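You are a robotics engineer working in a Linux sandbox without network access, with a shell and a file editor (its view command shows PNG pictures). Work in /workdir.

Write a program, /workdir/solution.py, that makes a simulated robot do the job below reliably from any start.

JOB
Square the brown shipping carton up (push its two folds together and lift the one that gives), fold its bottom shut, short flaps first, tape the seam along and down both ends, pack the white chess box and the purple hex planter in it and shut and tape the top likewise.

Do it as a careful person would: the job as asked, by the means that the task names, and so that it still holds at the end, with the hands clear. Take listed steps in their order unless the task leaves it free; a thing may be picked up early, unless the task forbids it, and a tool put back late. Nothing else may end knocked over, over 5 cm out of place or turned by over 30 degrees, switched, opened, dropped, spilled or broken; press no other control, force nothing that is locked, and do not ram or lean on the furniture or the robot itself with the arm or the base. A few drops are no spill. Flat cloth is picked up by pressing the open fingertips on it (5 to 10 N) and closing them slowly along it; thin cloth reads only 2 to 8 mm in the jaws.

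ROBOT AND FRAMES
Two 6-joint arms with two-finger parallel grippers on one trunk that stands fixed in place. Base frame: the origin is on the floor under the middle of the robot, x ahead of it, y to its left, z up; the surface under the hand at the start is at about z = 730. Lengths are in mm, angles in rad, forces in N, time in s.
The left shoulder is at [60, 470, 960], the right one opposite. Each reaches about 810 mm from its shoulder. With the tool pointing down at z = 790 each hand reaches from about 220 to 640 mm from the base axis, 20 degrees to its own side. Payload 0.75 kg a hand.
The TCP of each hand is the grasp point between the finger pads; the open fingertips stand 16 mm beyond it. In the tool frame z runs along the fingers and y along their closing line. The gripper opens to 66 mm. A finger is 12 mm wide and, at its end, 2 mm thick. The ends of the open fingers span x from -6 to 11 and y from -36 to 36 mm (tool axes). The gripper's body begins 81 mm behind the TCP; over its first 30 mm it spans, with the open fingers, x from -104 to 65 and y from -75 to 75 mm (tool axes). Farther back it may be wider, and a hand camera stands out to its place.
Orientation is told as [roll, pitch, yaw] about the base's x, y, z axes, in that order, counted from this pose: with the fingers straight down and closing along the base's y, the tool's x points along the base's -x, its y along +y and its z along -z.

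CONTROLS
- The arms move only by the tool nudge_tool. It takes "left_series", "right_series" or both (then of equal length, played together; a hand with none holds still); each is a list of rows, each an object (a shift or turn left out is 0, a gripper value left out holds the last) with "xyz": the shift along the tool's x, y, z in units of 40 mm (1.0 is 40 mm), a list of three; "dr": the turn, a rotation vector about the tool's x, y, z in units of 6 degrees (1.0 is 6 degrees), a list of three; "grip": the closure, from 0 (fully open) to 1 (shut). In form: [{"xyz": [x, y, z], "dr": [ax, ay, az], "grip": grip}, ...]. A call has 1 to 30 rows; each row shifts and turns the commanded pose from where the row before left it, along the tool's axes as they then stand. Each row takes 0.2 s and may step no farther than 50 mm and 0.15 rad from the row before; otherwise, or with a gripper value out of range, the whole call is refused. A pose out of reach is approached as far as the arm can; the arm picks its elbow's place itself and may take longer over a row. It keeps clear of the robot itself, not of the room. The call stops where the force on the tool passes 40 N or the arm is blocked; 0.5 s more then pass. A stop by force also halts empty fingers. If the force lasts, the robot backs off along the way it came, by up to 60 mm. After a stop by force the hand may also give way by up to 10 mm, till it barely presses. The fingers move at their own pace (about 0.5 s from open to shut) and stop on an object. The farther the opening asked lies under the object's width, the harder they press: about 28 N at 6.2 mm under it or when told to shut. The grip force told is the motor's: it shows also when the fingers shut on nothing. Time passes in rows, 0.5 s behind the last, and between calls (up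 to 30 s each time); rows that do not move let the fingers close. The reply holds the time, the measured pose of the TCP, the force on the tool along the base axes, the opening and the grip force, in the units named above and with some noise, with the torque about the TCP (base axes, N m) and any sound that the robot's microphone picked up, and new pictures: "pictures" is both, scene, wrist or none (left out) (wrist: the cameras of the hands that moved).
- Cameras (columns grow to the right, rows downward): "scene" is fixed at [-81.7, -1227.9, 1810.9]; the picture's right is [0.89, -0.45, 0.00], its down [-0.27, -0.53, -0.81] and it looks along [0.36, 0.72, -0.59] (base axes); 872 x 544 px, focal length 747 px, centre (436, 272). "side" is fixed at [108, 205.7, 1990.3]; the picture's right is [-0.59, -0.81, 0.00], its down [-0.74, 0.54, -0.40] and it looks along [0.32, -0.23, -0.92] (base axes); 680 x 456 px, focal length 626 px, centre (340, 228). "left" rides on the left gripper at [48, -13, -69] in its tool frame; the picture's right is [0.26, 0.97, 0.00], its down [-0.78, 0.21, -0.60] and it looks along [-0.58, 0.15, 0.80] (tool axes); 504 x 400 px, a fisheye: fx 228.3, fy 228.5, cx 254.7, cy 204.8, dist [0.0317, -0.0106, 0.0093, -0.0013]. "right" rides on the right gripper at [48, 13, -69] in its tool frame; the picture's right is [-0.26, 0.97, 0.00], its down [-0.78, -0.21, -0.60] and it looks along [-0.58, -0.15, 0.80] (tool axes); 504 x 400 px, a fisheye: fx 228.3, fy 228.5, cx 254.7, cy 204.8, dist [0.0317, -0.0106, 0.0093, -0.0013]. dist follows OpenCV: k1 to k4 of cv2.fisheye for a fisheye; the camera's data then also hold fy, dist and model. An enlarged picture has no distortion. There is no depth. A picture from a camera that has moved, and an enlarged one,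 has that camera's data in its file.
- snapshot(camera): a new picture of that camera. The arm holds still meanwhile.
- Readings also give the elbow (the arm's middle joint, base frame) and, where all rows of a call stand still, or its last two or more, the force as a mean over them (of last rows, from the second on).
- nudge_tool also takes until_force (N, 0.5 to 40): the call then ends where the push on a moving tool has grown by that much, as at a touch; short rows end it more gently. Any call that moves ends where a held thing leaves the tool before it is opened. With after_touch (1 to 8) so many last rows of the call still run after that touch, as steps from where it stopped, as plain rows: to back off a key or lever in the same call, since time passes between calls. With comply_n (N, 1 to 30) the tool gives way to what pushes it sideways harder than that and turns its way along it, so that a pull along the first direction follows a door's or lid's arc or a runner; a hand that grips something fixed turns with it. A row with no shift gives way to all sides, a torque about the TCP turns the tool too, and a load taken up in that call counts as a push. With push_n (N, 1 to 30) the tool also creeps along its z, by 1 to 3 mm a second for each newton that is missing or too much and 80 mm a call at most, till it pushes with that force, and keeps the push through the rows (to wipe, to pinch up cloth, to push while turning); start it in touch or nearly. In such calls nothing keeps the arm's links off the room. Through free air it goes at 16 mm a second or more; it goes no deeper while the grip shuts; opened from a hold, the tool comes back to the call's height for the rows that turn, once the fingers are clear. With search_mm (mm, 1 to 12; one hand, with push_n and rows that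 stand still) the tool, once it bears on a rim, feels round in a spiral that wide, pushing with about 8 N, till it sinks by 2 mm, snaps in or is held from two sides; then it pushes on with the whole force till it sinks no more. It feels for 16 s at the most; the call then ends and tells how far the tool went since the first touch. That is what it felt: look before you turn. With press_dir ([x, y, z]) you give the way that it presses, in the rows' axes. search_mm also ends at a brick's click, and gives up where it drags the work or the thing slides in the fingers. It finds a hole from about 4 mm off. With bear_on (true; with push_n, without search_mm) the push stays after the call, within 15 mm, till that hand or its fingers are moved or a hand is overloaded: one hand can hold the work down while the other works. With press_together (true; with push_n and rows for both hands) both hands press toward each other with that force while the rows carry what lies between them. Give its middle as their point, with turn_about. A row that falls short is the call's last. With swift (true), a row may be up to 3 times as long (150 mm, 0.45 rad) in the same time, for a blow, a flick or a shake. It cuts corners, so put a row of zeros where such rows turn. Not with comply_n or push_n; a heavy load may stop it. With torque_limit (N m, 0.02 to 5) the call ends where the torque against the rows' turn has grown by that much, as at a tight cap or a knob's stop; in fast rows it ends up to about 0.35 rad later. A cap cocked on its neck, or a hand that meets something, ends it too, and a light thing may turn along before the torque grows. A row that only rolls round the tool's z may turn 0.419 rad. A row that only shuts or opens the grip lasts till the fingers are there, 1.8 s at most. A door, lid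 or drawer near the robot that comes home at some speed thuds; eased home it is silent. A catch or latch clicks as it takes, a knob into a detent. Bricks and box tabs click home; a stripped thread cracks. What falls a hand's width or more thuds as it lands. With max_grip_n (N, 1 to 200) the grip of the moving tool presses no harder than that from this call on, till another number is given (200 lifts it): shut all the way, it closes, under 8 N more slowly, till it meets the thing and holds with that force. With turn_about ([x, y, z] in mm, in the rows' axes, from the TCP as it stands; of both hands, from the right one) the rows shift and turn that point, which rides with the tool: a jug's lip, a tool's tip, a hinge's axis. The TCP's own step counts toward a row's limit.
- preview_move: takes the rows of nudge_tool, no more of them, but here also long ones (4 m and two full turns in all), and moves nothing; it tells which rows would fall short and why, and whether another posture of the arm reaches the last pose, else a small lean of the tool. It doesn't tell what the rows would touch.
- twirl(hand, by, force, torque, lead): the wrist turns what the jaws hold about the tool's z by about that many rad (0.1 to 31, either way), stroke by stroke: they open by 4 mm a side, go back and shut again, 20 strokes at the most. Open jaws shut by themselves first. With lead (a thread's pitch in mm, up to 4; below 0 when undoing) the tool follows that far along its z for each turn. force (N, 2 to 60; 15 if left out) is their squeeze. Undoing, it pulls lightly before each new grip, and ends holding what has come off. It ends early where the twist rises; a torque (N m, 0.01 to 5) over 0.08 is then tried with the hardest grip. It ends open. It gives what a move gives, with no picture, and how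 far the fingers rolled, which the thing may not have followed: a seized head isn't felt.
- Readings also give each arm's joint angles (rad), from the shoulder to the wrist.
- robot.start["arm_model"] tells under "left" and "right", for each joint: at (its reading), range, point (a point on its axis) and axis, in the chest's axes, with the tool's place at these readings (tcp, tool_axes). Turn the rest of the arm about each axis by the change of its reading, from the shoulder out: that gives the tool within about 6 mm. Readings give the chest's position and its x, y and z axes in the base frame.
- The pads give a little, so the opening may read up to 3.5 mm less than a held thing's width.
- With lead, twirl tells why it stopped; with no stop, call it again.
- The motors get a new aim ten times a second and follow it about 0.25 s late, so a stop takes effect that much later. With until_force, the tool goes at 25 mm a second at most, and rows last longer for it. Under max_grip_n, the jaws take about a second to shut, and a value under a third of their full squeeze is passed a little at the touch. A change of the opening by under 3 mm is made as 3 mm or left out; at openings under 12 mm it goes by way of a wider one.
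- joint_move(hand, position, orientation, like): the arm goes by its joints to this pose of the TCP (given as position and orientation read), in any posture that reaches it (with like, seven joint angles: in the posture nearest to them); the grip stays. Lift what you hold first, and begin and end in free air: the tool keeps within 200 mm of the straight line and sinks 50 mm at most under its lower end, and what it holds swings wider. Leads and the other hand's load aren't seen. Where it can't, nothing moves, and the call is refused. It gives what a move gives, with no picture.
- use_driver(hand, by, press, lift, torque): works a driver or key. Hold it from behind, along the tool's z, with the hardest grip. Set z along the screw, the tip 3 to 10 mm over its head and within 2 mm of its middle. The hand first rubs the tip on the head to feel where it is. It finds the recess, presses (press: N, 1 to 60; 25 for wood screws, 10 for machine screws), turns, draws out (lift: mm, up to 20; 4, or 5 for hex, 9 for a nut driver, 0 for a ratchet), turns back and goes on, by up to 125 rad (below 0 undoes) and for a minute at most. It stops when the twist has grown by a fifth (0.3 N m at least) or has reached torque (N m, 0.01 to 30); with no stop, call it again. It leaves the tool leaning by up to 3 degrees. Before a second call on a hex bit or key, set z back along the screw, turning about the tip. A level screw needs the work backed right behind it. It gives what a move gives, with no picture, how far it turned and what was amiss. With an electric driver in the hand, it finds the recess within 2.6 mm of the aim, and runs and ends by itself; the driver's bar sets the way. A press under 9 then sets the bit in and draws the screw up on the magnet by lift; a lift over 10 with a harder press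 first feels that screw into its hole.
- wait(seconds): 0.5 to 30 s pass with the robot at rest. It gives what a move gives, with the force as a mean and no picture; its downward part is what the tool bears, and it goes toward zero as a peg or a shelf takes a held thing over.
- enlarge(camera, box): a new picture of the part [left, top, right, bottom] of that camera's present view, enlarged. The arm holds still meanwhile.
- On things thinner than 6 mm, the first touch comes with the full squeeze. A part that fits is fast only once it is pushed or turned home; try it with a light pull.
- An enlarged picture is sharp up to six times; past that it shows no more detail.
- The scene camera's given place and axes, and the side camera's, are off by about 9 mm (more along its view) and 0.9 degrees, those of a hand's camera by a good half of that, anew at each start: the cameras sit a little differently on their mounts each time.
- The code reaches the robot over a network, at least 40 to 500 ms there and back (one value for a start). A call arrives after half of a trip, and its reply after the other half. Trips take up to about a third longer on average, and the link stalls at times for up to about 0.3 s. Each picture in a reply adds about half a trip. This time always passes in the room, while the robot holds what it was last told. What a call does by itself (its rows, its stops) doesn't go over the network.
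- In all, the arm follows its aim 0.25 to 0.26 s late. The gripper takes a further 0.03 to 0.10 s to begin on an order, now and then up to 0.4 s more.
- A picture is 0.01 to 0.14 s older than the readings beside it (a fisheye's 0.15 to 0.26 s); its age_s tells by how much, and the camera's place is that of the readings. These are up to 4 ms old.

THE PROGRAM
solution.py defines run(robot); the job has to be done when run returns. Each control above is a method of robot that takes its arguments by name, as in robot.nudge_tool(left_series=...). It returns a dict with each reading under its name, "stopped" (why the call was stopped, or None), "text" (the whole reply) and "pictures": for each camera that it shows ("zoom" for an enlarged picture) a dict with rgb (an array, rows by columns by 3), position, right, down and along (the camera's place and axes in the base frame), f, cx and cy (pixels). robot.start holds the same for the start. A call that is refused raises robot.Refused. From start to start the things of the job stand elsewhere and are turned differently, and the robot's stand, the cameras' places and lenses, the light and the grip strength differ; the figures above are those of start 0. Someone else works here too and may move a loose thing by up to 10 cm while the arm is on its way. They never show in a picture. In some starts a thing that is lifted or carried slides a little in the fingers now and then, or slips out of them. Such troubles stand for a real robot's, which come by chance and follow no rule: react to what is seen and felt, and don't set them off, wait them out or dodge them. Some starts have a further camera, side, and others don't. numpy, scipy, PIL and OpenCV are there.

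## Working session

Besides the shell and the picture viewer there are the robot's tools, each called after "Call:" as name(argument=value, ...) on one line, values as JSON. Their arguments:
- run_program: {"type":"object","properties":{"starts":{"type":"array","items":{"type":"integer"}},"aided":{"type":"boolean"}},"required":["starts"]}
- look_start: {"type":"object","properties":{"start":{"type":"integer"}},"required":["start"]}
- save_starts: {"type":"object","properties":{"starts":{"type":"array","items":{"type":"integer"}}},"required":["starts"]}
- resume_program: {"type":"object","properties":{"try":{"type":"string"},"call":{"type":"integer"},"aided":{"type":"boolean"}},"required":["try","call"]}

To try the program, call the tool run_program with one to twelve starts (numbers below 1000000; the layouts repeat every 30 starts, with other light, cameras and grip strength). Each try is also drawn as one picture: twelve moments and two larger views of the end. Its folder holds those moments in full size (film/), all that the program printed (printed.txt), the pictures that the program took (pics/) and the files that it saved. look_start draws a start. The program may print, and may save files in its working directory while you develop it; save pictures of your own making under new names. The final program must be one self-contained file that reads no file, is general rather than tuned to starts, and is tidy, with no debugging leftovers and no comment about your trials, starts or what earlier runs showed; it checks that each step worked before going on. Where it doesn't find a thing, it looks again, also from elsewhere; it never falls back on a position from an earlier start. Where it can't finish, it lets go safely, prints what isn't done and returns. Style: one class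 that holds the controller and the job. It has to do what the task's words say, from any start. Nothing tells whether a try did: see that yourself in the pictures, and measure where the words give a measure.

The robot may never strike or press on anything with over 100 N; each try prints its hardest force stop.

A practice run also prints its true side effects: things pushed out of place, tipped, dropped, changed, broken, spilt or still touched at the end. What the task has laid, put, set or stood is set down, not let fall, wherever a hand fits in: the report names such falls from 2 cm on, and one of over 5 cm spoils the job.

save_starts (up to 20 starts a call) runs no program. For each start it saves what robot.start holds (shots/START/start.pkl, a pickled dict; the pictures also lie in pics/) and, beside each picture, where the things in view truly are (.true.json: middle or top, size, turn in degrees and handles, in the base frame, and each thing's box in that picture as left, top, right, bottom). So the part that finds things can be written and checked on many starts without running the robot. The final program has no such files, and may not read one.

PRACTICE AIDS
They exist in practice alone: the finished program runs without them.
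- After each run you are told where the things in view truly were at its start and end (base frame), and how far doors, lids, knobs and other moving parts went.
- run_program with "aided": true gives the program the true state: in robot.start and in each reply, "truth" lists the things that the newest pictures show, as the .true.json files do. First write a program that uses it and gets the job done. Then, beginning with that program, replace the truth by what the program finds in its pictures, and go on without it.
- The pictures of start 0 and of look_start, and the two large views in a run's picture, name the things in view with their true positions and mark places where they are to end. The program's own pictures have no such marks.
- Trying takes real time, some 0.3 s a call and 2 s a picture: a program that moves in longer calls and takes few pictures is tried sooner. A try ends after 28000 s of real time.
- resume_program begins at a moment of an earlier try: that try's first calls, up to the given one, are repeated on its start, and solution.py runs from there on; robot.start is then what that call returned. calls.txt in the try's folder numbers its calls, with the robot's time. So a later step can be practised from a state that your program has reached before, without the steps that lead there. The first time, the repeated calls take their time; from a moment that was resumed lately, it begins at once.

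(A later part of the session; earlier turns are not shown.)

Call:
run_program(starts=[0,3,7,11,19,1,5,9,13,22], aided=true)

```text
start 0: the program ran to its end; ended at 219 s after 131 calls; force stops 0; side effects: none; picture: runs/087_start0/film.png
truly, at the start (base frame, mm): white chess box middle [529.0, 107.0, 749.0], turned -51.0 degrees; brown shipping carton inside top [405.0, -76.0, 803.0], turned -123.0 degrees; purple hex planter middle [491.0, 216.0, 751.0], turned -12.0 degrees; brown shipping carton back bottom flap middle [294.0, -171.0, 741.0], turned to 0.0 degrees (shut 90.0, open 0.0); brown shipping carton front bottom flap middle [370.0, -53.0, 732.0], turned to 0.0 degrees (shut 90.0, open 0.0); brown shipping carton left bottom flap middle [393.0, -26.0, 738.0], turned to 0.0 degrees (shut 90.0, open 0.0); brown shipping carton back wall middle [366.0, -218.0, 741.0], turned to 178.0 degrees (shut 90.0, open 0.0); brown shipping carton right bottom flap middle [278.0, -202.0, 734.0], turned to -0.0 degrees (shut 90.0, open 0.0); brown shipping carton left wall middle [462.0, -71.0, 738.0], turned to 2.0 degrees (shut 90.0, open 0.0); brown shipping carton right wall middle [347.0, -247.0, 734.0], turned to 2.0 degrees (shut 90.0, open 0.0); brown shipping carton back top flap middle [439.0, -265.0, 741.0], turned to 0.0 degrees (shut 90.0, open 0.0); brown shipping carton front top flap middle [515.0, -148.0, 732.0], turned to 0.0 degrees (shut 90.0, open 0.0); brown shipping carton left top flap middle [531.0, -116.0, 738.0], turned to 0.0 degrees (shut 90.0, open 0.0); brown shipping carton right top flap middle [416.0, -292.0, 734.0], turned to -0.0 degrees (shut 90.0, open 0.0)
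truly, at the end (base frame, mm): brown shipping carton middle [418.0, -160.0, 838.0], turned 157.0 degrees; white chess box middle [507.0, 202.0, 749.0], turned -90.0 degrees; brown shipping carton inside top [335.0, -174.0, 828.0], turned 157.0 degrees; purple hex planter middle [294.0, 191.0, 751.0], turned -16.0 degrees; brown shipping carton right bottom flap middle [306.0, -202.0, 943.0], turned to 0.0 degrees (shut 90.0, open 0.0); brown shipping carton front bottom flap middle [384.0, -240.0, 838.0], turned to 1.0 degrees (shut 90.0, open 0.0); brown shipping carton right wall middle [338.0, -126.0, 943.0], turned to 81.8 degrees (shut 90.0, open 0.0); brown shipping carton back bottom flap middle [252.0, -184.0, 837.0], turned to 0.0 degrees (shut 90.0, open 0.0); brown shipping carton left bottom flap middle [333.0, -214.0, 732.0], turned to 1.1 degrees (shut 90.0, open 0.0); brown shipping carton back wall middle [285.0, -104.0, 837.0], turned to 98.2 degrees (shut 90.0, open 0.0); blue tape gun middle [637.0, -497.0, 759.0], turned 1.0 degrees
truly, parts that move: brown shipping carton back bottom flap turns from 90 (shut) to 0 (open) degrees: 0 at the start, 0 to 0 on the way, 0 at the end; brown shipping carton front bottom flap turns from 90 (shut) to 0 (open) degrees: 0 at the start, 0 to 1 on the way, 1 at the end; brown shipping carton left bottom flap turns from 90 (shut) to 0 (open) degrees: 0 at the start, 0 to 1.1 on the way, 1.1 at the end; brown shipping carton back wall turns from 90 (shut) to 0 (open) degrees: 178 at the start, 45 to 178 on the way, 98.2 at the end; brown shipping carton right bottom flap turns from 90 (shut) to 0 (open) degrees: -0 at the start, -0 to -0 on the way, 0 at the end; brown shipping carton left wall turns from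 90 (shut) to 0 (open) degrees: 2 at the start, 2 to 135 on the way, 81.8 at the end; brown shipping carton right wall turns from 90 (shut) to 0 (open) degrees: 2 at the start, 2 to 135 on the way, 81.8 at the end; brown shipping carton back top flap turns from 90 (shut) to 0 (open) degrees: 0 at the start, 0 to 0 on the way, 0 at the end
Not done: squaring the carton, standing it up, shutting and taping its bottom, turning it over, packing it, turning it to the gun, shutting and taping its top (the carton isn't as expected).

start 3: the program ran to its end; ended at 1524 s after 833 calls; force stops 0; side effects: none; picture: runs/087_start3/film.png
truly, at the start (base frame, mm): brown shipping carton middle [564.0, -242.0, 732.0], turned -107.0 degrees; white chess box middle [612.0, 74.0, 749.0], turned -179.0 degrees; brown shipping carton inside top [521.0, -229.0, 803.0], turned -107.0 degrees; purple hex planter middle [599.0, 181.0, 751.0], turned 30.0 degrees; brown shipping carton back bottom flap middle [440.0, -351.0, 741.0], turned to 0.0 degrees (shut 90.0, open 0.0); brown shipping carton front bottom flap middle [482.0, -217.0, 732.0], turned to 0.0 degrees (shut 90.0, open 0.0); brown shipping carton back wall middle [523.0, -376.0, 741.0], turned to 178.0 degrees (shut 90.0, open 0.0); brown shipping carton left bottom flap middle [496.0, -185.0, 738.0], turned to 0.0 degrees (shut 90.0, open 0.0); brown shipping carton left wall middle [574.0, -209.0, 738.0], turned to 2.0 degrees (shut 90.0, open 0.0); brown shipping carton back top flap middle [605.0, -402.0, 741.0], turned to 0.0 degrees (shut 90.0, open 0.0); brown shipping carton front top flap middle [647.0, -268.0, 732.0], turned to 0.0 degrees (shut 90.0, open 0.0); brown shipping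 carton left top flap middle [653.0, -233.0, 738.0], turned to 0.0 degrees (shut 90.0, open 0.0)
truly, at the end (base frame, mm): brown shipping carton middle [403.0, -65.0, 782.0], turned -39.0 degrees; white chess box middle [367.0, -118.0, 752.0], turned -128.0 degrees; brown shipping carton inside top [358.0, -121.0, 738.0], turned -39.0 degrees; purple hex planter middle [381.0, -93.0, 793.0], turned -159.0 degrees; brown shipping carton back top flap middle [341.0, -153.0, 833.0], turned to 90.2 degrees (shut 90.0, open 0.0); brown shipping carton right top flap middle [416.0, -169.0, 825.0], turned to 96.0 degrees (shut 90.0, open 0.0); brown shipping carton back wall middle [318.0, -181.0, 782.0], turned to 92.7 degrees (shut 90.0, open 0.0); brown shipping carton right wall middle [444.0, -190.0, 782.0], turned to 87.3 degrees (shut 90.0, open 0.0); brown shipping carton front top flap middle [381.0, -93.0, 833.0], turned to 90.6 degrees (shut 90.0, open 0.0)
truly, parts that move: brown shipping carton back bottom flap turns from 90 (shut) to 0 (open) degrees: 0 at the start, -2.8 to 90.9 on the way, 90 at the end; brown shipping carton front bottom flap turns from 90 (shut) to 0 (open) degrees: 0 at the start, 0 to 90 on the way, 90 at the end; brown shipping carton back wall turns from 90 (shut) to 0 (open) degrees: 178 at the start, 45 to 178 on the way, 92.7 at the end; brown shipping carton left bottom flap turns from 90 (shut) to 0 (open) degrees: 0 at the start, -0.2 to 172 on the way, 92.4 at the end; brown shipping carton left wall turns from 90 (shut) to 0 (open) degrees: 2 at the start, 2 to 135 on the way, 87.3 at the end; brown shipping carton back top flap turns from 90 (shut) to 0 (open) degrees: 0 at the start, -2.8 to 90.6 on the way, 90.2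 at the end; brown shipping carton front top flap turns from 90 (shut) to 0 (open) degrees: 0 at the start, -4.7 to 91 on the way, 90.6 at the end; brown shipping carton left top flap turns from 90 (shut) to 0 (open) degrees: 0 at the start, -0.5 to 172 on the way, 101.2 at the end
The carton is packed, shut and taped.

start 7: the program ran to its end; ended at 375 s after 171 calls; force stops 2, the hardest at 40 N; side effects: none; picture: runs/087_start7/film.png
truly, at the start (base frame, mm): brown shipping carton middle [487.0, -220.0, 732.0], turned -91.0 degrees; white chess box middle [558.0, 61.0, 749.0], turned 53.0 degrees; brown shipping carton inside top [443.0, -219.0, 803.0], turned -91.0 degrees; purple hex planter middle [562.0, 281.0, 751.0], turned 47.0 degrees; brown shipping carton back bottom flap middle [399.0, -358.0, 741.0], turned to 0.0 degrees (shut 90.0, open 0.0); brown shipping carton back wall middle [485.0, -360.0, 741.0], turned to 178.0 degrees (shut 90.0, open 0.0); brown shipping carton right bottom flap middle [402.0, -393.0, 734.0], turned to -0.0 degrees (shut 90.0, open 0.0); brown shipping carton right wall middle [484.0, -395.0, 734.0], turned to 2.0 degrees (shut 90.0, open 0.0); brown shipping carton front bottom flap middle [401.0, -218.0, 732.0], turned to 0.0 degrees (shut 90.0, open 0.0); brown shipping carton left bottom flap middle [406.0, -183.0, 738.0], turned to 0.0 degrees (shut 90.0, open 0.0); brown shipping carton left wall middle [488.0, -185.0, 738.0], turned to 2.0 degrees (shut 90.0, open 0.0); brown shipping carton back top flap middle [571.0, -361.0, 741.0], turned to 0.0 degrees (shut 90.0, open 0.0); brown shipping carton right top flap middle [567.0, -396.0, 734.0], turned to -0.0 degrees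 (shut 90.0, open 0.0); brown shipping carton front top flap middle [574.0, -221.0, 732.0], turned to 0.0 degrees (shut 90.0, open 0.0); brown shipping carton left top flap middle [570.0, -186.0, 738.0], turned to 0.0 degrees (shut 90.0, open 0.0)
truly, at the end (base frame, mm): brown shipping carton middle [315.0, 85.0, 838.0], turned -56.0 degrees; white chess box middle [288.0, 195.0, 749.0], turned 90.0 degrees; brown shipping carton inside top [392.0, 51.0, 829.0], turned -56.0 degrees; purple hex planter middle [509.0, 196.0, 751.0], turned 46.0 degrees; brown shipping carton front bottom flap middle [387.0, 133.0, 838.0], turned to 0.9 degrees (shut 90.0, open 0.0); brown shipping carton right bottom flap middle [431.0, 60.0, 943.0], turned to 0.4 degrees (shut 90.0, open 0.0); brown shipping carton back top flap middle [324.0, -82.0, 837.0], turned to 0.3 degrees (shut 90.0, open 0.0)
truly, parts that move: brown shipping carton back bottom flap turns from 90 (shut) to 0 (open) degrees: 0 at the start, 0 to 0 on the way, -0 at the end; brown shipping carton back wall turns from 90 (shut) to 0 (open) degrees: 178 at the start, 45 to 178 on the way, 97.4 at the end; brown shipping carton right bottom flap turns from 90 (shut) to 0 (open) degrees: -0 at the start, -0 to 0.4 on the way, 0.4 at the end; brown shipping carton right wall turns from 90 (shut) to 0 (open) degrees: 2 at the start, 2 to 135 on the way, 82.6 at the end; brown shipping carton front bottom flap turns from 90 (shut) to 0 (open) degrees: 0 at the start, 0 to 0.9 on the way, 0.9 at the end; brown shipping carton left bottom flap turns from 90 (shut) to 0 (open) degrees: 0 at the start, 0 to 1.4 on the way, 1.3 at the end; brown shipping carton left wall turns from 90 (shut) to 0 (open) degrees: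 2 at the start, 2 to 135 on the way, 82.6 at the end; brown shipping carton back top flap turns from 90 (shut) to 0 (open) degrees: 0 at the start, 0 to 0.3 on the way, 0.3 at the end
Not done: squaring the carton, standing it up, shutting and taping its bottom, turning it over, packing it, turning it to the gun, shutting and taping its top (the carton isn't as expected).

start 11: the program ran to its end; ended at 493 s after 276 calls; force stops 0; side effects: none; picture: runs/087_start11/film.png
truly, at the start (base frame, mm): brown shipping carton middle [410.0, -267.0, 732.0], turned -69.0 degrees; white chess box middle [517.0, -56.0, 749.0], turned -80.0 degrees; brown shipping carton inside top [369.0, -283.0, 803.0], turned -69.0 degrees; purple hex planter middle [445.0, 80.0, 751.0], turned 142.0 degrees; brown shipping carton back bottom flap middle [379.0, -428.0, 741.0], turned to 0.0 degrees (shut 90.0, open 0.0); brown shipping carton back wall middle [460.0, -398.0, 741.0], turned to 178.0 degrees (shut 90.0, open 0.0); brown shipping carton front bottom flap middle [329.0, -298.0, 732.0], turned to 0.0 degrees (shut 90.0, open 0.0); brown shipping carton left bottom flap middle [321.0, -263.0, 738.0], turned to 0.0 degrees (shut 90.0, open 0.0); brown shipping carton left wall middle [398.0, -234.0, 738.0], turned to 2.0 degrees (shut 90.0, open 0.0); brown shipping carton back top flap middle [540.0, -368.0, 741.0], turned to 0.0 degrees (shut 90.0, open 0.0); brown shipping carton front top flap middle [491.0, -237.0, 732.0], turned to 0.0 degrees (shut 90.0, open 0.0); brown shipping carton left top flap middle [475.0, -205.0, 738.0], turned to 0.0 degrees (shut 90.0, open 0.0); blue tape gun middle [571.0, -665.0, 759.0], turned -22.0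 degrees
truly, at the end (base frame, mm): brown shipping carton middle [320.0, -163.0, 851.0], turned -36.0 degrees; white chess box middle [524.0, 194.0, 749.0], turned -91.0 degrees; brown shipping carton inside top [362.0, -105.0, 896.0], turned -36.0 degrees; purple hex planter middle [299.0, 195.0, 751.0], turned 143.0 degrees; brown shipping carton front bottom flap middle [337.0, -140.0, 924.0], turned to 52.2 degrees (shut 90.0, open 0.0); brown shipping carton right bottom flap middle [423.0, -148.0, 894.0], turned to 96.6 degrees (shut 90.0, open 0.0); brown shipping carton right wall middle [451.0, -170.0, 851.0], turned to 87.3 degrees (shut 90.0, open 0.0); brown shipping carton back bottom flap middle [393.0, -74.0, 923.0], turned to 53.4 degrees (shut 90.0, open 0.0); brown shipping carton front top flap middle [320.0, -162.0, 765.0], turned to 1.3 degrees (shut 90.0, open 0.0); brown shipping carton right top flap middle [451.0, -170.0, 769.0], turned to -0.0 degrees (shut 90.0, open 0.0); brown shipping carton left bottom flap middle [306.0, -66.0, 896.0], turned to 93.1 degrees (shut 90.0, open 0.0); blue tape gun middle [578.0, -660.0, 759.0], turned -14.0 degrees
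truly, parts that move: brown shipping carton back bottom flap turns from 90 (shut) to 0 (open) degrees: 0 at the start, -1.4 to 90.7 on the way, 53.4 at the end; brown shipping carton back wall turns from 90 (shut) to 0 (open) degrees: 178 at the start, 45 to 178 on the way, 92.7 at the end; brown shipping carton front bottom flap turns from 90 (shut) to 0 (open) degrees: 0 at the start, 0 to 88.9 on the way, 52.2 at the end; brown shipping carton left bottom flap turns from 90 (shut) to 0 (open) degrees: 0 at the start, 0 to 172 on the way, 93.1 at the end; brown shipping carton left wall turns from 90 (shut) to 0 (open) degrees: 2 at the start, 2 to 135 on the way, 87.3 at the end; brown shipping carton back top flap turns from 90 (shut) to 0 (open) degrees: 0 at the start, -2.4 to 6.8 on the way, 0.8 at the end; brown shipping carton front top flap turns from 90 (shut) to 0 (open) degrees: 0 at the start, -5 to 8 on the way, 1.3 at the end; brown shipping carton left top flap turns from 90 (shut) to 0 (open) degrees: 0 at the start, 0 to 0 on the way, 0 at the end
Not done: shutting and taping its bottom, turning it over, packing it, turning it to the gun, shutting and taping its top (the right hand can't reach [ 572. -412. 1009.]).

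start 19: the program ran to its end; ended at 1099 s after 730 calls; force stops 0; side effects: none; picture: runs/087_start19/film.png
truly, at the start (base frame, mm): brown shipping carton middle [385.0, -188.0, 732.0], turned 0.0 degrees; white chess box middle [486.0, 56.0, 749.0], turned 53.0 degrees; brown shipping carton inside top [385.0, -232.0, 803.0], turned 0.0 degrees; purple hex planter middle [463.0, 232.0, 751.0], turned -137.0 degrees; brown shipping carton left bottom flap middle [350.0, -270.0, 738.0], turned to 0.0 degrees (shut 90.0, open 0.0); brown shipping carton front bottom flap middle [385.0, -274.0, 732.0], turned to 0.0 degrees (shut 90.0, open 0.0); brown shipping carton left wall middle [350.0, -188.0, 738.0], turned to 2.0 degrees (shut 90.0, open 0.0); brown shipping carton back bottom flap middle [525.0, -274.0, 741.0], turned to 0.0 degrees (shut 90.0, open 0.0); brown shipping carton back wall middle [525.0, -188.0, 741.0], turned to 178.0 degrees (shut 90.0, open 0.0); brown shipping carton left top flap middle [349.0, -106.0, 738.0], turned to 0.0 degrees (shut 90.0, open 0.0); brown shipping carton front top flap middle [385.0, -102.0, 732.0], turned to 0.0 degrees (shut 90.0, open 0.0); brown shipping carton back top flap middle [524.0, -101.0, 741.0], turned to 0.0 degrees (shut 90.0, open 0.0); blue tape gun middle [610.0, -497.0, 759.0], turned 0.0 degrees; carton leaflet middle [781.0, -201.0, 863.0], turned -87.0 degrees
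truly, at the end (base frame, mm): brown shipping carton middle [408.0, -73.0, 782.0], turned -43.0 degrees; white chess box middle [364.0, -120.0, 752.0], turned -132.0 degrees; brown shipping carton inside top [359.0, -125.0, 738.0], turned -43.0 degrees; purple hex planter middle [388.0, -101.0, 793.0], turned 17.0 degrees; brown shipping carton right top flap middle [412.0, -177.0, 828.0], turned to 91.1 degrees (shut 90.0, open 0.0); brown shipping carton back top flap middle [339.0, -156.0, 833.0], turned to 90.2 degrees (shut 90.0, open 0.0); brown shipping carton back wall middle [315.0, -182.0, 782.0], turned to 92.6 degrees (shut 90.0, open 0.0); brown shipping carton right wall middle [440.0, -200.0, 782.0], turned to 87.4 degrees (shut 90.0, open 0.0); blue tape gun middle [624.0, -498.0, 759.0], turned 0.0 degrees; brown shipping carton front top flap middle [383.0, -99.0, 833.0], turned to 90.4 degrees (shut 90.0, open 0.0); brown shipping carton back bottom flap middle [339.0, -156.0, 732.0], turned to 90.0 degrees (shut 90.0, open 0.0)
truly, parts that move: brown shipping carton left bottom flap turns from 90 (shut) to 0 (open) degrees: 0 at the start, 0 to 172 on the way, 90.3 at the end; brown shipping carton front bottom flap turns from 90 (shut) to 0 (open) degrees: 0 at the start, -0.8 to 90.4 on the way, 90 at the end; brown shipping carton left wall turns from 90 (shut) to 0 (open) degrees: 2 at the start, 2 to 135 on the way, 87.4 at the end; brown shipping carton back bottom flap turns from 90 (shut) to 0 (open) degrees: 0 at the start, -1 to 90.7 on the way, 90 at the end; brown shipping carton back wall turns from 90 (shut) to 0 (open) degrees: 178 at the start, 45 to 178 on the way, 92.6 at the end; brown shipping carton left top flap turns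 from 90 (shut) to 0 (open) degrees: 0 at the start, 0 to 172 on the way, 93.3 at the end; brown shipping carton front top flap turns from 90 (shut) to 0 (open) degrees: 0 at the start, -4.1 to 90.7 on the way, 90.4 at the end; brown shipping carton back top flap turns from 90 (shut) to 0 (open) degrees: 0 at the start, -2.7 to 90.4 on the way, 90.2 at the end
The carton is packed, shut and taped.

start 1: the program ran to its end; ended at 1054 s after 568 calls; force stops 0; side effects: none; picture: runs/087_start1/film.png
truly, at the start (base frame, mm): brown shipping carton middle [461.0, -239.0, 732.0], turned -68.0 degrees; white chess box middle [389.0, 0.0, 749.0], turned -88.0 degrees; brown shipping carton inside top [419.0, -255.0, 803.0], turned -68.0 degrees; purple hex planter middle [534.0, 55.0, 751.0], turned 161.0 degrees; brown shipping carton back bottom flap middle [432.0, -401.0, 741.0], turned to 0.0 degrees (shut 90.0, open 0.0); brown shipping carton back wall middle [512.0, -369.0, 741.0], turned to 178.0 degrees (shut 90.0, open 0.0); brown shipping carton front bottom flap middle [381.0, -271.0, 732.0], turned to 0.0 degrees (shut 90.0, open 0.0); brown shipping carton back top flap middle [593.0, -337.0, 741.0], turned to 0.0 degrees (shut 90.0, open 0.0); brown shipping carton left bottom flap middle [371.0, -237.0, 738.0], turned to 0.0 degrees (shut 90.0, open 0.0); brown shipping carton left wall middle [448.0, -206.0, 738.0], turned to 2.0 degrees (shut 90.0, open 0.0); brown shipping carton front top flap middle [541.0, -207.0, 732.0], turned to 0.0 degrees (shut 90.0, open 0.0); brown shipping carton left top flap middle [525.0, -176.0, 738.0], turned to 0.0 degrees (shut 90.0, open 0.0); carton leaflet middle [813.0, -261.0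, 863.0], turned -89.0 degrees
truly, at the end (base frame, mm): brown shipping carton middle [431.0, -33.0, 782.0], turned -128.0 degrees; white chess box middle [374.0, 5.0, 753.0], turned -37.0 degrees; brown shipping carton inside top [374.0, 11.0, 738.0], turned -128.0 degrees; purple hex planter middle [509.0, 195.0, 751.0], turned 162.0 degrees; brown shipping carton left top flap middle [438.0, 93.0, 865.0], turned to -0.0 degrees (shut 90.0, open 0.0); brown shipping carton right top flap middle [307.0, -75.0, 865.0], turned to 0.0 degrees (shut 90.0, open 0.0)
truly, parts that move: brown shipping carton back bottom flap turns from 90 (shut) to 0 (open) degrees: 0 at the start, -2.1 to 90.9 on the way, 90.4 at the end; brown shipping carton back wall turns from 90 (shut) to 0 (open) degrees: 178 at the start, 45 to 178 on the way, 92.8 at the end; brown shipping carton front bottom flap turns from 90 (shut) to 0 (open) degrees: 0 at the start, 0 to 90.2 on the way, 90 at the end; brown shipping carton back top flap turns from 90 (shut) to 0 (open) degrees: 0 at the start, -5.7 to 6.1 on the way, -0.5 at the end; brown shipping carton left bottom flap turns from 90 (shut) to 0 (open) degrees: 0 at the start, 0 to 172 on the way, 96.7 at the end; brown shipping carton left wall turns from 90 (shut) to 0 (open) degrees: 2 at the start, 2 to 135 on the way, 87.2 at the end; brown shipping carton front top flap turns from 90 (shut) to 0 (open) degrees: 0 at the start, -5.7 to 7 on the way, 0.9 at the end; brown shipping carton left top flap turns from 90 (shut) to 0 (open) degrees: 0 at the start, 0 to 0 on the way, -0 at the end
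Not done: packing it, turning it to the gun, shutting and taping its top (the chess box isn't where it was put).

start 5: the program ran to its end; ended at 1321 s after 962 calls; force stops 1, the hardest at 40 N; side effects: none; picture: runs/087_start5/film.png
truly, at the start (base frame, mm): white chess box middle [465.0, -33.0, 749.0], turned 163.0 degrees; brown shipping carton inside top [482.0, -272.0, 803.0], turned -94.0 degrees; purple hex planter middle [560.0, 63.0, 751.0], turned 94.0 degrees; brown shipping carton front bottom flap middle [440.0, -269.0, 732.0], turned to 0.0 degrees (shut 90.0, open 0.0); brown shipping carton left bottom flap middle [447.0, -234.0, 738.0], turned to 0.0 degrees (shut 90.0, open 0.0); brown shipping carton back bottom flap middle [431.0, -409.0, 741.0], turned to 0.0 degrees (shut 90.0, open 0.0); brown shipping carton left wall middle [529.0, -240.0, 738.0], turned to 2.0 degrees (shut 90.0, open 0.0); brown shipping carton back wall middle [517.0, -414.0, 741.0], turned to 178.0 degrees (shut 90.0, open 0.0); brown shipping carton left top flap middle [611.0, -245.0, 738.0], turned to 0.0 degrees (shut 90.0, open 0.0); brown shipping carton front top flap middle [613.0, -281.0, 732.0], turned to 0.0 degrees (shut 90.0, open 0.0); brown shipping carton back top flap middle [603.0, -420.0, 741.0], turned to 0.0 degrees (shut 90.0, open 0.0)
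truly, at the end (base frame, mm): brown shipping carton middle [406.0, -70.0, 782.0], turned -41.0 degrees; white chess box middle [367.0, -120.0, 753.0], turned 49.0 degrees; brown shipping carton inside top [360.0, -124.0, 738.0], turned -41.0 degrees; purple hex planter middle [386.0, -95.0, 793.0], turned -158.0 degrees; brown shipping carton right top flap middle [415.0, -173.0, 827.0], turned to 92.9 degrees (shut 90.0, open 0.0); brown shipping carton back top flap middle [340.0, -155.0, 833.0], turned to 90.4 degrees (shut 90.0, open 0.0); brown shipping carton back wall middle [316.0, -182.0, 782.0], turned to 91.9 degrees (shut 90.0, open 0.0); brown shipping carton right wall middle [443.0, -195.0, 782.0], turned to 88.1 degrees (shut 90.0, open 0.0); brown shipping carton front top flap middle [383.0, -97.0, 833.0], turned to 90.6 degrees (shut 90.0, open 0.0); brown shipping carton back bottom flap middle [340.0, -155.0, 732.0], turned to 90.0 degrees (shut 90.0, open 0.0); brown shipping carton left top flap middle [308.0, -79.0, 825.0], turned to 97.0 degrees (shut 90.0, open 0.0)
truly, parts that move: brown shipping carton front bottom flap turns from 90 (shut) to 0 (open) degrees: 0 at the start, 0 to 90.2 on the way, 90 at the end; brown shipping carton left bottom flap turns from 90 (shut) to 0 (open) degrees: 0 at the start, 0 to 172 on the way, 89.7 at the end; brown shipping carton back bottom flap turns from 90 (shut) to 0 (open) degrees: 0 at the start, -2.4 to 90.6 on the way, 90 at the end; brown shipping carton left wall turns from 90 (shut) to 0 (open) degrees: 2 at the start, 2 to 135 on the way, 88.1 at the end; brown shipping carton back wall turns from 90 (shut) to 0 (open) degrees: 178 at the start, 45 to 178 on the way, 91.9 at the end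; brown shipping carton left top flap turns from 90 (shut) to 0 (open) degrees: 0 at the start, 0 to 172 on the way, 97 at the end; brown shipping carton front top flap turns from 90 (shut) to 0 (open) degrees: 0 at the start, -5.5 to 90.9 on the way, 90.6 at the end; brown shipping carton back top flap turns from 90 (shut) to 0 (open) degrees: 0 at the start, -2.5 to 90.5 on the way, 90.4 at the end
The carton is packed, shut and taped.

start 9: the program ran to its end; ended at 673 s after 374 calls; force stops 0; side effects: none; picture: runs/087_start9/film.png
truly, at the start (base frame, mm): white chess box middle [553.0, 51.0, 749.0], turned 75.0 degrees; brown shipping carton inside top [460.0, -178.0, 803.0], turned -81.0 degrees; purple hex planter middle [483.0, 166.0, 751.0], turned -90.0 degrees; brown shipping carton back bottom flap middle [441.0, -322.0, 741.0], turned to 0.0 degrees (shut 90.0, open 0.0); brown shipping carton right bottom flap middle [450.0, -357.0, 734.0], turned to -0.0 degrees (shut 90.0, open 0.0); brown shipping carton back wall middle [526.0, -309.0, 741.0], turned to 178.0 degrees (shut 90.0, open 0.0); brown shipping carton front bottom flap middle [418.0, -184.0, 732.0], turned to 0.0 degrees (shut 90.0, open 0.0); brown shipping carton left bottom flap middle [417.0, -149.0, 738.0], turned to 0.0 degrees (shut 90.0, open 0.0); brown shipping carton right wall middle [531.0, -344.0, 734.0], turned to 2.0 degrees (shut 90.0, open 0.0); brown shipping carton left wall middle [498.0, -136.0, 738.0], turned to 2.0 degrees (shut 90.0, open 0.0); brown shipping carton back top flap middle [611.0, -295.0, 741.0], turned to 0.0 degrees (shut 90.0, open 0.0); brown shipping carton right top flap middle [613.0, -330.0, 734.0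], turned to -0.0 degrees (shut 90.0, open 0.0); brown shipping carton front top flap middle [589.0, -157.0, 732.0], turned to 0.0 degrees (shut 90.0, open 0.0); brown shipping carton left top flap middle [579.0, -123.0, 738.0], turned to 0.0 degrees (shut 90.0, open 0.0); blue tape gun middle [637.0, -548.0, 759.0], turned -17.0 degrees
truly, at the end (base frame, mm): brown shipping carton middle [324.0, -184.0, 851.0], turned -41.0 degrees; white chess box middle [512.0, 193.0, 749.0], turned 96.0 degrees; brown shipping carton inside top [371.0, -130.0, 896.0], turned -41.0 degrees; purple hex planter middle [290.0, 193.0, 751.0], turned -88.0 degrees; brown shipping carton front bottom flap middle [342.0, -163.0, 924.0], turned to 52.3 degrees (shut 90.0, open 0.0); brown shipping carton right bottom flap middle [428.0, -178.0, 897.0], turned to 91.5 degrees (shut 90.0, open 0.0); brown shipping carton right wall middle [454.0, -203.0, 851.0], turned to 87.2 degrees (shut 90.0, open 0.0); brown shipping carton back bottom flap middle [404.0, -102.0, 923.0], turned to 53.4 degrees (shut 90.0, open 0.0); brown shipping carton front top flap middle [324.0, -184.0, 765.0], turned to 1.3 degrees (shut 90.0, open 0.0); brown shipping carton right top flap middle [454.0, -203.0, 769.0], turned to 0.0 degrees (shut 90.0, open 0.0); brown shipping carton left bottom flap middle [319.0, -87.0, 897.0], turned to 92.5 degrees (shut 90.0, open 0.0)
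truly, parts that move: brown shipping carton back bottom flap turns from 90 (shut) to 0 (open) degrees: 0 at the start, -2.5 to 90.6 on the way, 53.4 at the end; brown shipping carton right bottom flap turns from 90 (shut) to 0 (open) degrees: -0 at the start, -0 to 172 on the way, 91.5 at the end; brown shipping carton back wall turns from 90 (shut) to 0 (open) degrees: 178 at the start, 45 to 178 on the way, 92.8 at the end; brown shipping carton front bottom flap turns from 90 (shut) to 0 (open) degrees: 0 at the start, 0 to 89 on the way, 52.3 at the end; brown shipping carton left bottom flap turns from 90 (shut) to 0 (open) degrees: 0 at the start, 0 to 172 on the way, 92.5 at the end; brown shipping carton right wall turns from 90 (shut) to 0 (open) degrees: 2 at the start, 2 to 135 on the way, 87.2 at the end; brown shipping carton left wall turns from 90 (shut) to 0 (open) degrees: 2 at the start, 2 to 135 on the way, 87.2 at the end; brown shipping carton back top flap turns from 90 (shut) to 0 (open) degrees: 0 at the start, -5.6 to 6.9 on the way, -0.4 at the end
Not done: shutting and taping its bottom, turning it over, packing it, turning it to the gun, shutting and taping its top (the tape doesn't hold the flaps shut).

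start 13: the program ran to its end; ended at 451 s after 231 calls; force stops 0; side effects: none; picture: runs/087_start13/film.png
truly, at the start (base frame, mm): white chess box middle [526.0, 90.0, 749.0], turned -89.0 degrees; brown shipping carton inside top [421.0, -133.0, 803.0], turned -98.0 degrees; purple hex planter middle [325.0, 138.0, 751.0], turned -140.0 degrees; brown shipping carton back wall middle [445.0, -278.0, 741.0], turned to 178.0 degrees (shut 90.0, open 0.0); brown shipping carton back top flap middle [531.0, -290.0, 741.0], turned to 0.0 degrees (shut 90.0, open 0.0); brown shipping carton back bottom flap middle [360.0, -265.0, 741.0], turned to 0.0 degrees (shut 90.0, open 0.0); brown shipping carton front top flap middle [551.0, -152.0, 732.0], turned to 0.0 degrees (shut 90.0, open 0.0); brown shipping carton front bottom flap middle [380.0, -127.0, 732.0], turned to 0.0 degrees (shut 90.0, open 0.0); brown shipping carton left wall middle [470.0, -105.0, 738.0], turned to 2.0 degrees (shut 90.0, open 0.0); brown shipping carton left top flap middle [552.0, -116.0, 738.0], turned to 0.0 degrees (shut 90.0, open 0.0); brown shipping carton left bottom flap middle [389.0, -93.0, 738.0], turned to 0.0 degrees (shut 90.0, open 0.0); blue tape gun middle [573.0, -593.0, 759.0], turned -3.0 degrees; carton leaflet middle [814.0, -264.0, 863.0], turned -92.0 degrees
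truly, at the end (base frame, mm): brown shipping carton middle [360.0, -65.0, 851.0], turned -31.0 degrees; white chess box middle [508.0, 204.0, 749.0], turned -89.0 degrees; brown shipping carton inside top [398.0, -4.0, 896.0], turned -31.0 degrees; purple hex planter middle [289.0, 201.0, 751.0], turned -139.0 degrees; blue tape gun middle [573.0, -593.0, 759.0], turned -3.0 degrees; brown shipping carton front bottom flap middle [369.0, -51.0, 934.0], turned to 27.7 degrees (shut 90.0, open 0.0); brown shipping carton back bottom flap middle [441.0, 54.0, 938.0], turned to -0.3 degrees (shut 90.0, open 0.0)
truly, parts that move: brown shipping carton back wall turns from 90 (shut) to 0 (open) degrees: 178 at the start, 45 to 178 on the way, 92.8 at the end; brown shipping carton back top flap turns from 90 (shut) to 0 (open) degrees: 0 at the start, 0 to 5.4 on the way, 1.7 at the end; brown shipping carton back bottom flap turns from 90 (shut) to 0 (open) degrees: 0 at the start, -2.3 to 0.2 on the way, -0.3 at the end; brown shipping carton front top flap turns from 90 (shut) to 0 (open) degrees: 0 at the start, -5.5 to 3.3 on the way, -1 at the end; brown shipping carton front bottom flap turns from 90 (shut) to 0 (open) degrees: 0 at the start, 0 to 57.7 on the way, 27.7 at the end; brown shipping carton left wall turns from 90 (shut) to 0 (open) degrees: 2 at the start, 2 to 135 on the way, 87.2 at the end; brown shipping carton left top flap turns from 90 (shut) to 0 (open) degrees: 0 at the start, 0 to 0 on the way, -0 at the end; brown shipping carton left bottom flap turns from 90 (shut) to 0 (open) degrees: 0 at the start, 0 to 172 on the way, 95 at the end
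Not done: shutting and taping its bottom, turning it over, packing it, turning it to the gun, shutting and taping its top (the right hand has no posture for the next move).

start 22: the program ran to its end; ended at 1192 s after 696 calls; force stops 0; side effects: none; picture: runs/087_start22/film.png
truly, at the start (base frame, mm): white chess box middle [472.0, 127.0, 749.0], turned 31.0 degrees; brown shipping carton inside top [433.0, -32.0, 803.0], turned -173.0 degrees; purple hex planter middle [326.0, 181.0, 751.0], turned -60.0 degrees; brown shipping carton back wall middle [300.0, -94.0, 741.0], turned to 178.0 degrees (shut 90.0, open 0.0); brown shipping carton back top flap middle [311.0, -179.0, 741.0], turned to 0.0 degrees (shut 90.0, open 0.0); brown shipping carton back bottom flap middle [289.0, -8.0, 741.0], turned to 0.0 degrees (shut 90.0, open 0.0); brown shipping carton right bottom flap middle [255.0, -17.0, 734.0], turned to -0.0 degrees (shut 90.0, open 0.0); brown shipping carton front top flap middle [450.0, -162.0, 732.0], turned to 0.0 degrees (shut 90.0, open 0.0); brown shipping carton left wall middle [474.0, -71.0, 738.0], turned to 2.0 degrees (shut 90.0, open 0.0); brown shipping carton left top flap middle [484.0, -153.0, 738.0], turned to 0.0 degrees (shut 90.0, open 0.0); brown shipping carton front bottom flap middle [428.0, 10.0, 732.0], turned to 0.0 degrees (shut 90.0, open 0.0); brown shipping carton left bottom flap middle [463.0, 10.0, 738.0], turned to 0.0 degrees (shut 90.0, open 0.0)
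truly, at the end (base frame, mm): brown shipping carton middle [400.0, -34.0, 782.0], turned -41.0 degrees; white chess box middle [362.0, -86.0, 753.0], turned -132.0 degrees; brown shipping carton inside top [352.0, -88.0, 738.0], turned -41.0 degrees; purple hex planter middle [386.0, -61.0, 793.0], turned 79.0 degrees; brown shipping carton right top flap middle [407.0, -138.0, 825.0], turned to 95.9 degrees (shut 90.0, open 0.0); brown shipping carton back top flap middle [333.0, -119.0, 833.0], turned to 90.4 degrees (shut 90.0, open 0.0); brown shipping carton back wall middle [309.0, -146.0, 782.0], turned to 92.6 degrees (shut 90.0, open 0.0); brown shipping carton right wall middle [435.0, -161.0, 782.0], turned to 87.4 degrees (shut 90.0, open 0.0)
truly, parts that move: brown shipping carton back wall turns from 90 (shut) to 0 (open) degrees: 178 at the start, 45 to 178 on the way, 92.6 at the end; brown shipping carton back top flap turns from 90 (shut) to 0 (open) degrees: 0 at the start, -3 to 90.5 on the way, 90.4 at the end; brown shipping carton back bottom flap turns from 90 (shut) to 0 (open) degrees: 0 at the start, -1.4 to 90.9 on the way, 90 at the end; brown shipping carton right bottom flap turns from 90 (shut) to 0 (open) degrees: -0 at the start, -0 to 172 on the way, 91.9 at the end; brown shipping carton front top flap turns from 90 (shut) to 0 (open) degrees: 0 at the start, -5 to 90.9 on the way, 90.9 at the end; brown shipping carton left wall turns from 90 (shut) to 0 (open) degrees: 2 at the start, 2 to 135 on the way, 87.4 at the end; brown shipping carton left top flap turns from 90 (shut) to 0 (open) degrees: 0 at the start, 0 to 172 on the way, 107.2 at the end; brown shipping carton front bottom flap turns from 90 (shut) to 0 (open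) degrees: 0 at the start, 0 to 90.5 on the way, 90 at the end
Not done: shutting and taping its top (the right hand can't reach [ 397. -146. 1035.]).
```

```bash
cd /workdir && tools/sum 087 | grep -v '^     '
```

```text
0: <0@47> <1@87> L14.2 !!RuntimeError: the carton isn't as expected end218
1: <0@47> <1@95> L12.4 <2@131> <3@147> f0 f1 f2 f3 fo@197 heldB[97 101 89 91] tape-0.0 fo@236 heldB[97 105 89 91] tape-0.0 fo@274 heldB[97 97 89 91] tape-0.0 fo@312 heldB[97 96 89 91] gu@345 R3/4 R12/16 snap R3/5 tape1.0 <4@488> <5@522> !!RuntimeError: the chess box isn't where it was put end1054
3: <0@47> no-chess no-chess no-chess no-chess no-chess <1@122> L0.3 L-0.3 L0.4 L14.5 <2@189> <3@205> f0 f1 f2 f3 fo@259 heldB[95 98 89 91] gu@291 R3/4 R12/25 snap R3/4 tape0.9 <4@463> <5@496> ch@529 pl@558 <6@565> <7@583> f0 f1 f3 f2 fo@636 heldT[100 96 91 90] gu@670 R3/4 R12/24 snap R3/4 tape1.0 <8@831> end1523
5: <0@47> <1@98> STOP187(the force on the tool ) L12.1 <2@142> <3@158> f0 f1 f2 f3 fo@213 heldB[92 94 89 90] gu@246 R3/4 R12/14 snap R3/5 tape0.9 <4@385> <5@416> ch@457 pl@493 <6@500> <7@515> f0 f1 f3 f2 fo@564 heldT[91 90 90 90] gu@599 R3/7 R0/6 R0/6 R0/6 snap R0/6 tape-0.1 fo@785 heldT[91 91 90 90] gu@820 R3/5 R12/14 snap R3/4 tape0.7 <8@960> end1321
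7: <0@47> <1@112> L0.3 STOP270(the force on the tool ) STOP282(the force on the tool ) L12.5 !!RuntimeError: the carton isn't as expected end374
9: <0@47> <1@111> L12.0 <2@140> <3@158> f0 f1 f2 f3 fo@209 heldB[93 91 89 90] tape-0.0 fo@250 heldB[92 90 89 90] tape-0.0 fo@288 heldB[92 90 89 90] tape-0.1 fo@327 heldB[92 94 89 90] tape-0.2 !!RuntimeError: the tape doesn't hold the flaps shut end673
11: <0@47> <1@94> L11.0 <2@123> <3@139> f0 f1 f2 f3 fo@188 heldB[93 96 89 91] tape-1.0 fo@229 heldB[93 101 89 91] gu@265 raise Unfinished(f"the {hand} hand can't reach {way.p.round()}") RuntimeError: the right hand can't reach [ 572. -412. 1009.] left hand out of reach, approached as far as the arm can: row 1 (row 1 end492
13: <0@47> <1@92> L-0.5 L-0.8 L12.6 <2@157> <3@173> f0 f1 f2 f2 !!RuntimeError: the right hand has no posture for the next move end450
19: <0@47> <1@115> L12.0 <2@144> <3@163> f0 f1 f2 f3 fo@211 heldB[93 92 90 90] gu@244 R3/4 R12/14 snap R3/4 tape1.0 <4@378> <5@409> ch@440 pl@475 <6@482> <7@500> f0 f1 f3 f2 fo@550 heldT[92 91 90 90] gu@585 R3/5 R12/14 snap R4/5 tape0.9 <8@728> end1098
22: <0@47> <1@97> L-25.8 L-0.4 L12.1 <2@162> <3@181> f0 f1 f2 f3 fo@239 heldB[92 96 89 90] gu@273 R3/4 R12/13 snap R3/5 tape1.0 <4@405> <5@441> ch@480 pl@517 <6@524> <7@541> f0 f1 f3 f2 fo@594 heldT[98 96 91 90] gu@629 R3/5 raise Unfinished(f"the {hand} hand can't reach {way.p.round()}") RuntimeError: the right hand can't reach [ 397. -146. 1035.] snap end1192
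```

```bash
cd /workdir && tools/s 087 0 step1 14; tools/s 087 7 step1 24;  tools/s 087 19 step1 12; tools/s 087 9 '==== folded' 22 | cut -c1-140
```

```text
[86 140.6] ==== step1 (real 193)
[96 154.2] pushed -4.0 z8.3 w2 c(420,-143,736) |l p(432,41,744) lag(-2,-3,0) w0 |r p(415,-296,766) lag(-3,4,-4) w66
[98 158.1] lifted 14.2 w33 c(421,-130,772) |l p(433,41,744) lag(-3,-3,-1) w0 |r p(417,-273,838) lag(-4,-4,-8) w66
[102 165.1] pressed w88 c(424,-77,805) |l p(433,41,744) lag(-3,-3,0) w0 |r p(422,-157,892) lag(-2,4,-2) w66
[104 167.9] left off w87 c(424,-77,804) |l p(438,209,871) lag(0,-1,2) w0 |r p(421,-156,893) lag(-2,4,-3) w66
[106 171.8] over w135 c(425,-27,783) |l p(437,209,871) lag(2,-1,2) w0 |r p(427,-54,852) lag(-3,3,-2) w66
[109 180.3] released w110 c(419,-120,828) |l p(436,209,872) lag(2,-1,1) w0 |r p(421,-136,943) lag(-1,-2,-2) w66
ecent call last):
  File "solution.py", line 1754, in run
    step()
    ~~~~^^
  File "solution.py", line 1206, in square
    self.see_carton("right", [vec(-1, -0.2, 0.8), vec(-0.2, -0.6, 1)], angles=(self.carton.angle, 60, 30), angle=15)
    ~~~~~~~~~~~~~~~^^^^^^^^^^^^^^^^^^^^^^^^^^^^^^^^^^^^^^^^^^^^^^^^^^^^^^^^^^^^^^^^^^^^^^^^^^^^^^^^^^^^^^^^^^^^^^^^^
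[111 248.0] ==== step1 (real 201)
[121 264.2] pushed -4.0 z7.4 w2 c(421,-149,736) |l p(431,36,743) lag(-4,-3,0) w0 |r p(424,-301,765) lag(-4,2,-3) w66
[123 269.1] lifted 0.3 w2 c(425,-142,771) |l p(435,38,743) lag(-8,-5,0) w0 |r p(430,-290,835) lag(-9,9,-4) w66
    STOP t=270.9 stopped in row 1 (left hand): the force on the tool passed its limit at 40 N (the readings are from after the
    STOP t=282.9 stopped in row 8 (left hand): the force on the tool passed its limit at 40 N (the readings are from after the
[135 287.3] pushed -4.0 z8.2 w2 c(433,-138,736) |l p(442,47,744) lag(1,0,0) w0 |r p(426,-291,766) lag(0,0,0) w66
[137 292.4] lifted 12.5 w31 c(433,-126,770) |l p(443,50,744) lag(-16,-17,0) w0 |r p(422,-267,833) lag(-1,-4,-2) w66
[141 301.1] pressed w86 c(435,-72,804) |l p(442,50,743) lag(-15,-17,0) w0 |r p(425,-151,892) lag(-2,6,-2) w66
[143 305.0] left off w86 c(433,-72,803) |l p(430,204,873) lag(0,0,1) w0 |r p(425,-152,892) lag(-3,7,-2) w66
[145 309.9] over w135 c(431,-21,783) |l p(428,204,873) lag(2,-1,0) w0 |r p(423,-45,852) lag(1,2,-2) w66
[148 319.9] released w111 c(428,-115,827) |l p(427,204,873) lag(3,-1,0) w0 |r p(421,-129,939) lag(2,-1,1) w66
ecent call last):
  File "solution.py", line 1754, in run
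    step()
    ~~~~^^
  File "solution.py", line 1206, in square
    self.see_carton("right", [vec(-1, -0.2, 0.8), vec(-0.2, -0.6, 1)], angles=(self.carton.angle, 60, 30), angle=15)
    ~~~~~~~~~~~~~~~^^^^^^^^^^^^^^^^^^^^^^^^^^^^^^^^^^^^^^^^^^^^^^^^^^^^^^^^^^^^^^^^^^^^^^^^^^^^^^^^^^^^^^^^^^^^^^^^^
  File "solution.py", line 1113, in see_carton
    raise Unfinished("the carton isn't as expected")
RuntimeError: the carton isn't as expected
   carton 0.10/91 at(515,47,797) az-90 w64  err(157,22,-41) -34.4 true w83 B[1 0 1 -0] tilt7
[171 374.6] end (real 321)
[114 196.5] ==== step1 (real 238)
[124 209.1] pushed -4.0 z8.4 w2 c(430,-149,737) |l p(415,35,742) lag(-6,-6,1) w0 |r p(433,-301,766) lag(-4,-1,-5) w66
[126 213.1] lifted 12.0 w33 c(431,-137,772) |l p(415,35,743) lag(-6,-7,1) w0 |r p(434,-278,838) lag(-6,-5,-7) w66
[130 220.1] pressed w86 c(427,-87,805) |l p(416,35,743) lag(-7,-6,1) w0 |r p(424,-166,891) lag(-5,7,-1) w66
[132 223.0] left off w86 c(427,-87,804) |l p(399,198,873) lag(-1,0,0) w0 |r p(425,-167,891) lag(-5,8,-1) w66
[134 227.0] over w135 c(423,-35,783) |l p(398,199,873) lag(0,0,0) w0 |r p(418,-60,852) lag(-5,2,-2) w66
[137 235.6] released w89 c(423,-77,804) |l p(397,200,873) lag(2,-1,1) w0 |r p(423,-144,942) lag(-4,0,-1) w66
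  carton 0.88/315 at(418,-79,804) az-87 w89  err(2,0,0) 0.2 true w89
[143 243.8] ==== step2 (real 279)
[151 253.4] pinched w89 B[0 -0 0 -1] T[0 -0 5 0] c(421,-76,813) |l p(397,200,874) lag(1,-2,0) w0 |r p(373,-77,892) lag(-4,-4,-6) w3
[153 260.0] raised w88 B[0 -0 0 -1] c(360,-121,875) |l p(397,200,874) lag(1,-2,-1) w0 |r p(400,-68,926) lag(-1,-4,1) w2
  carton 0.80/451 at(352,-123,853) az-41 w87  err(0,-1,1) 0.5 true w88 B[0 -0 0 -1]
[208 363.9] ==== folded (real 317)
  carton 0.89/399 at(358,-112,851) az-40 w87 (91,90,44,45) err(-1,0,0) 0.6 true w87 B[93 92 43 46]
[222 386.0] held w87 B[93 91 89 90] T[0 -0 3 -2] c(354,-114,851) |l p(307,-73,922) lag(8,-3,-2) w30 |r p(327,-472,1048) lag(3,2,2) w66
  carton 0.95/277 at(358,-112,851) az-41 w88 (91,90,88,88) err(-1,-1,0) 0.2 true w87 B[93 92 89 90] T[0 -0 3 -2]
   flap 2 [(7, 128), (36, 221), (42, 223), (83, 211), (86, 203)]
  carton 0.91/283 at(358,-113,851) az-41 w88 (91,90,86,88) err(-1,-2,0) 0.1 true w87 B[93 92 89 90] T[0 -0 3 -2] (5 fits)
   flap 3 [(5, 2), (32, -8), (45, 109), (79, 197), (88, 219)]
  carton 0.90/304 at(358,-112,851) az-41 w88 (91,90,42,88) err(-1,-1,0) 0.2 true w87 B[93 92 89 90] T[0 -0 3 -2] (5 fits)
  carton 0.86/576 at(363,-113,853) az-41 w88 (91,90,88,88) err(-1,-1,1) 0.0 true w87 B[92 91 52 53]
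   tape [-0.  -0.  -0.   0.   0.4  0.6  0.6  0.6  0.  -0.   0.6  0.6  0.5  0.4  0.1 -0.   0.  -0. ]
  carton 0.84/288 at(362,-112,852) az-41 w88 (91,90,88,88) err(-2,0,1) 0.3 true w87 B[92 91 52 53]
   flap 2 [(3, -17), (46, 273), (48, 280), (50, 286), (76, 254)]
  carton 0.89/360 at(362,-112,852) az-41 w88 (91,90,76,88) err(-2,0,1) 0.3 true w87 B[92 91 52 53] (5 fits)
   flap 3 [(5, 74), (33, 73), (52, 347), (64, 225), (91, 296)]
  carton 0.92/385 at(362,-112,852) az-41 w88 (91,90,50,91) err(-2,0,0) 0.3 true w87 B[92 91 52 53] (5 fits)
   flap 2 [(3, 40), (47, 346), (49, 346), (50, 351), (76, 316)]
  carton 0.92/409 at(362,-112,852) az-41 w88 (91,90,76,52) err(-2,0,0) 0.4 true w87 B[92 91 52 53] (5 fits)
[249 435.1] ==== folded (real 366)
  carton 0.88/406 at(364,-112,850) az-40 w87 (91,90,50,52) err(0,0,-1) 0.6 true w87 B[92 91 52 53]
[260 458.5] held w87 B[92 90 89 90] T[-0 0 7 -5] c(354,-120,851) |l p(312,-73,921) lag(10,-3,-2) w28 |r p(327,-472,1048) lag(3,2,2) w66
  carton 0.79/253 at(357,-118,852) az-41 w88 (91,90,88,88) err(-2,-2,1) 0.0 true w87 B[92 91 89 90] T[-0 0 7 -5]
   flap 2 [(9, 52), (24, 81), (38, 132), (85, 118), (87, 114)]
```

```bash
cd /workdir && python - <<'E'
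from PIL import Image
import glob
W=Image.new('RGB',(1600,900))
for r,run in enumerate(('087_start0','087_start7')):
    fs=sorted(glob.glob(f'runs/{run}/pics/*_scene.png'))[-4:]
    for k,f in enumerate(fs):
        i=Image.open(f); W.paste(i.crop((200,130,480,420)).resize((400,414),Image.LANCZOS),(400*k,440*r))
W.save('view/a.png')
E
```

```text
(no output)
```

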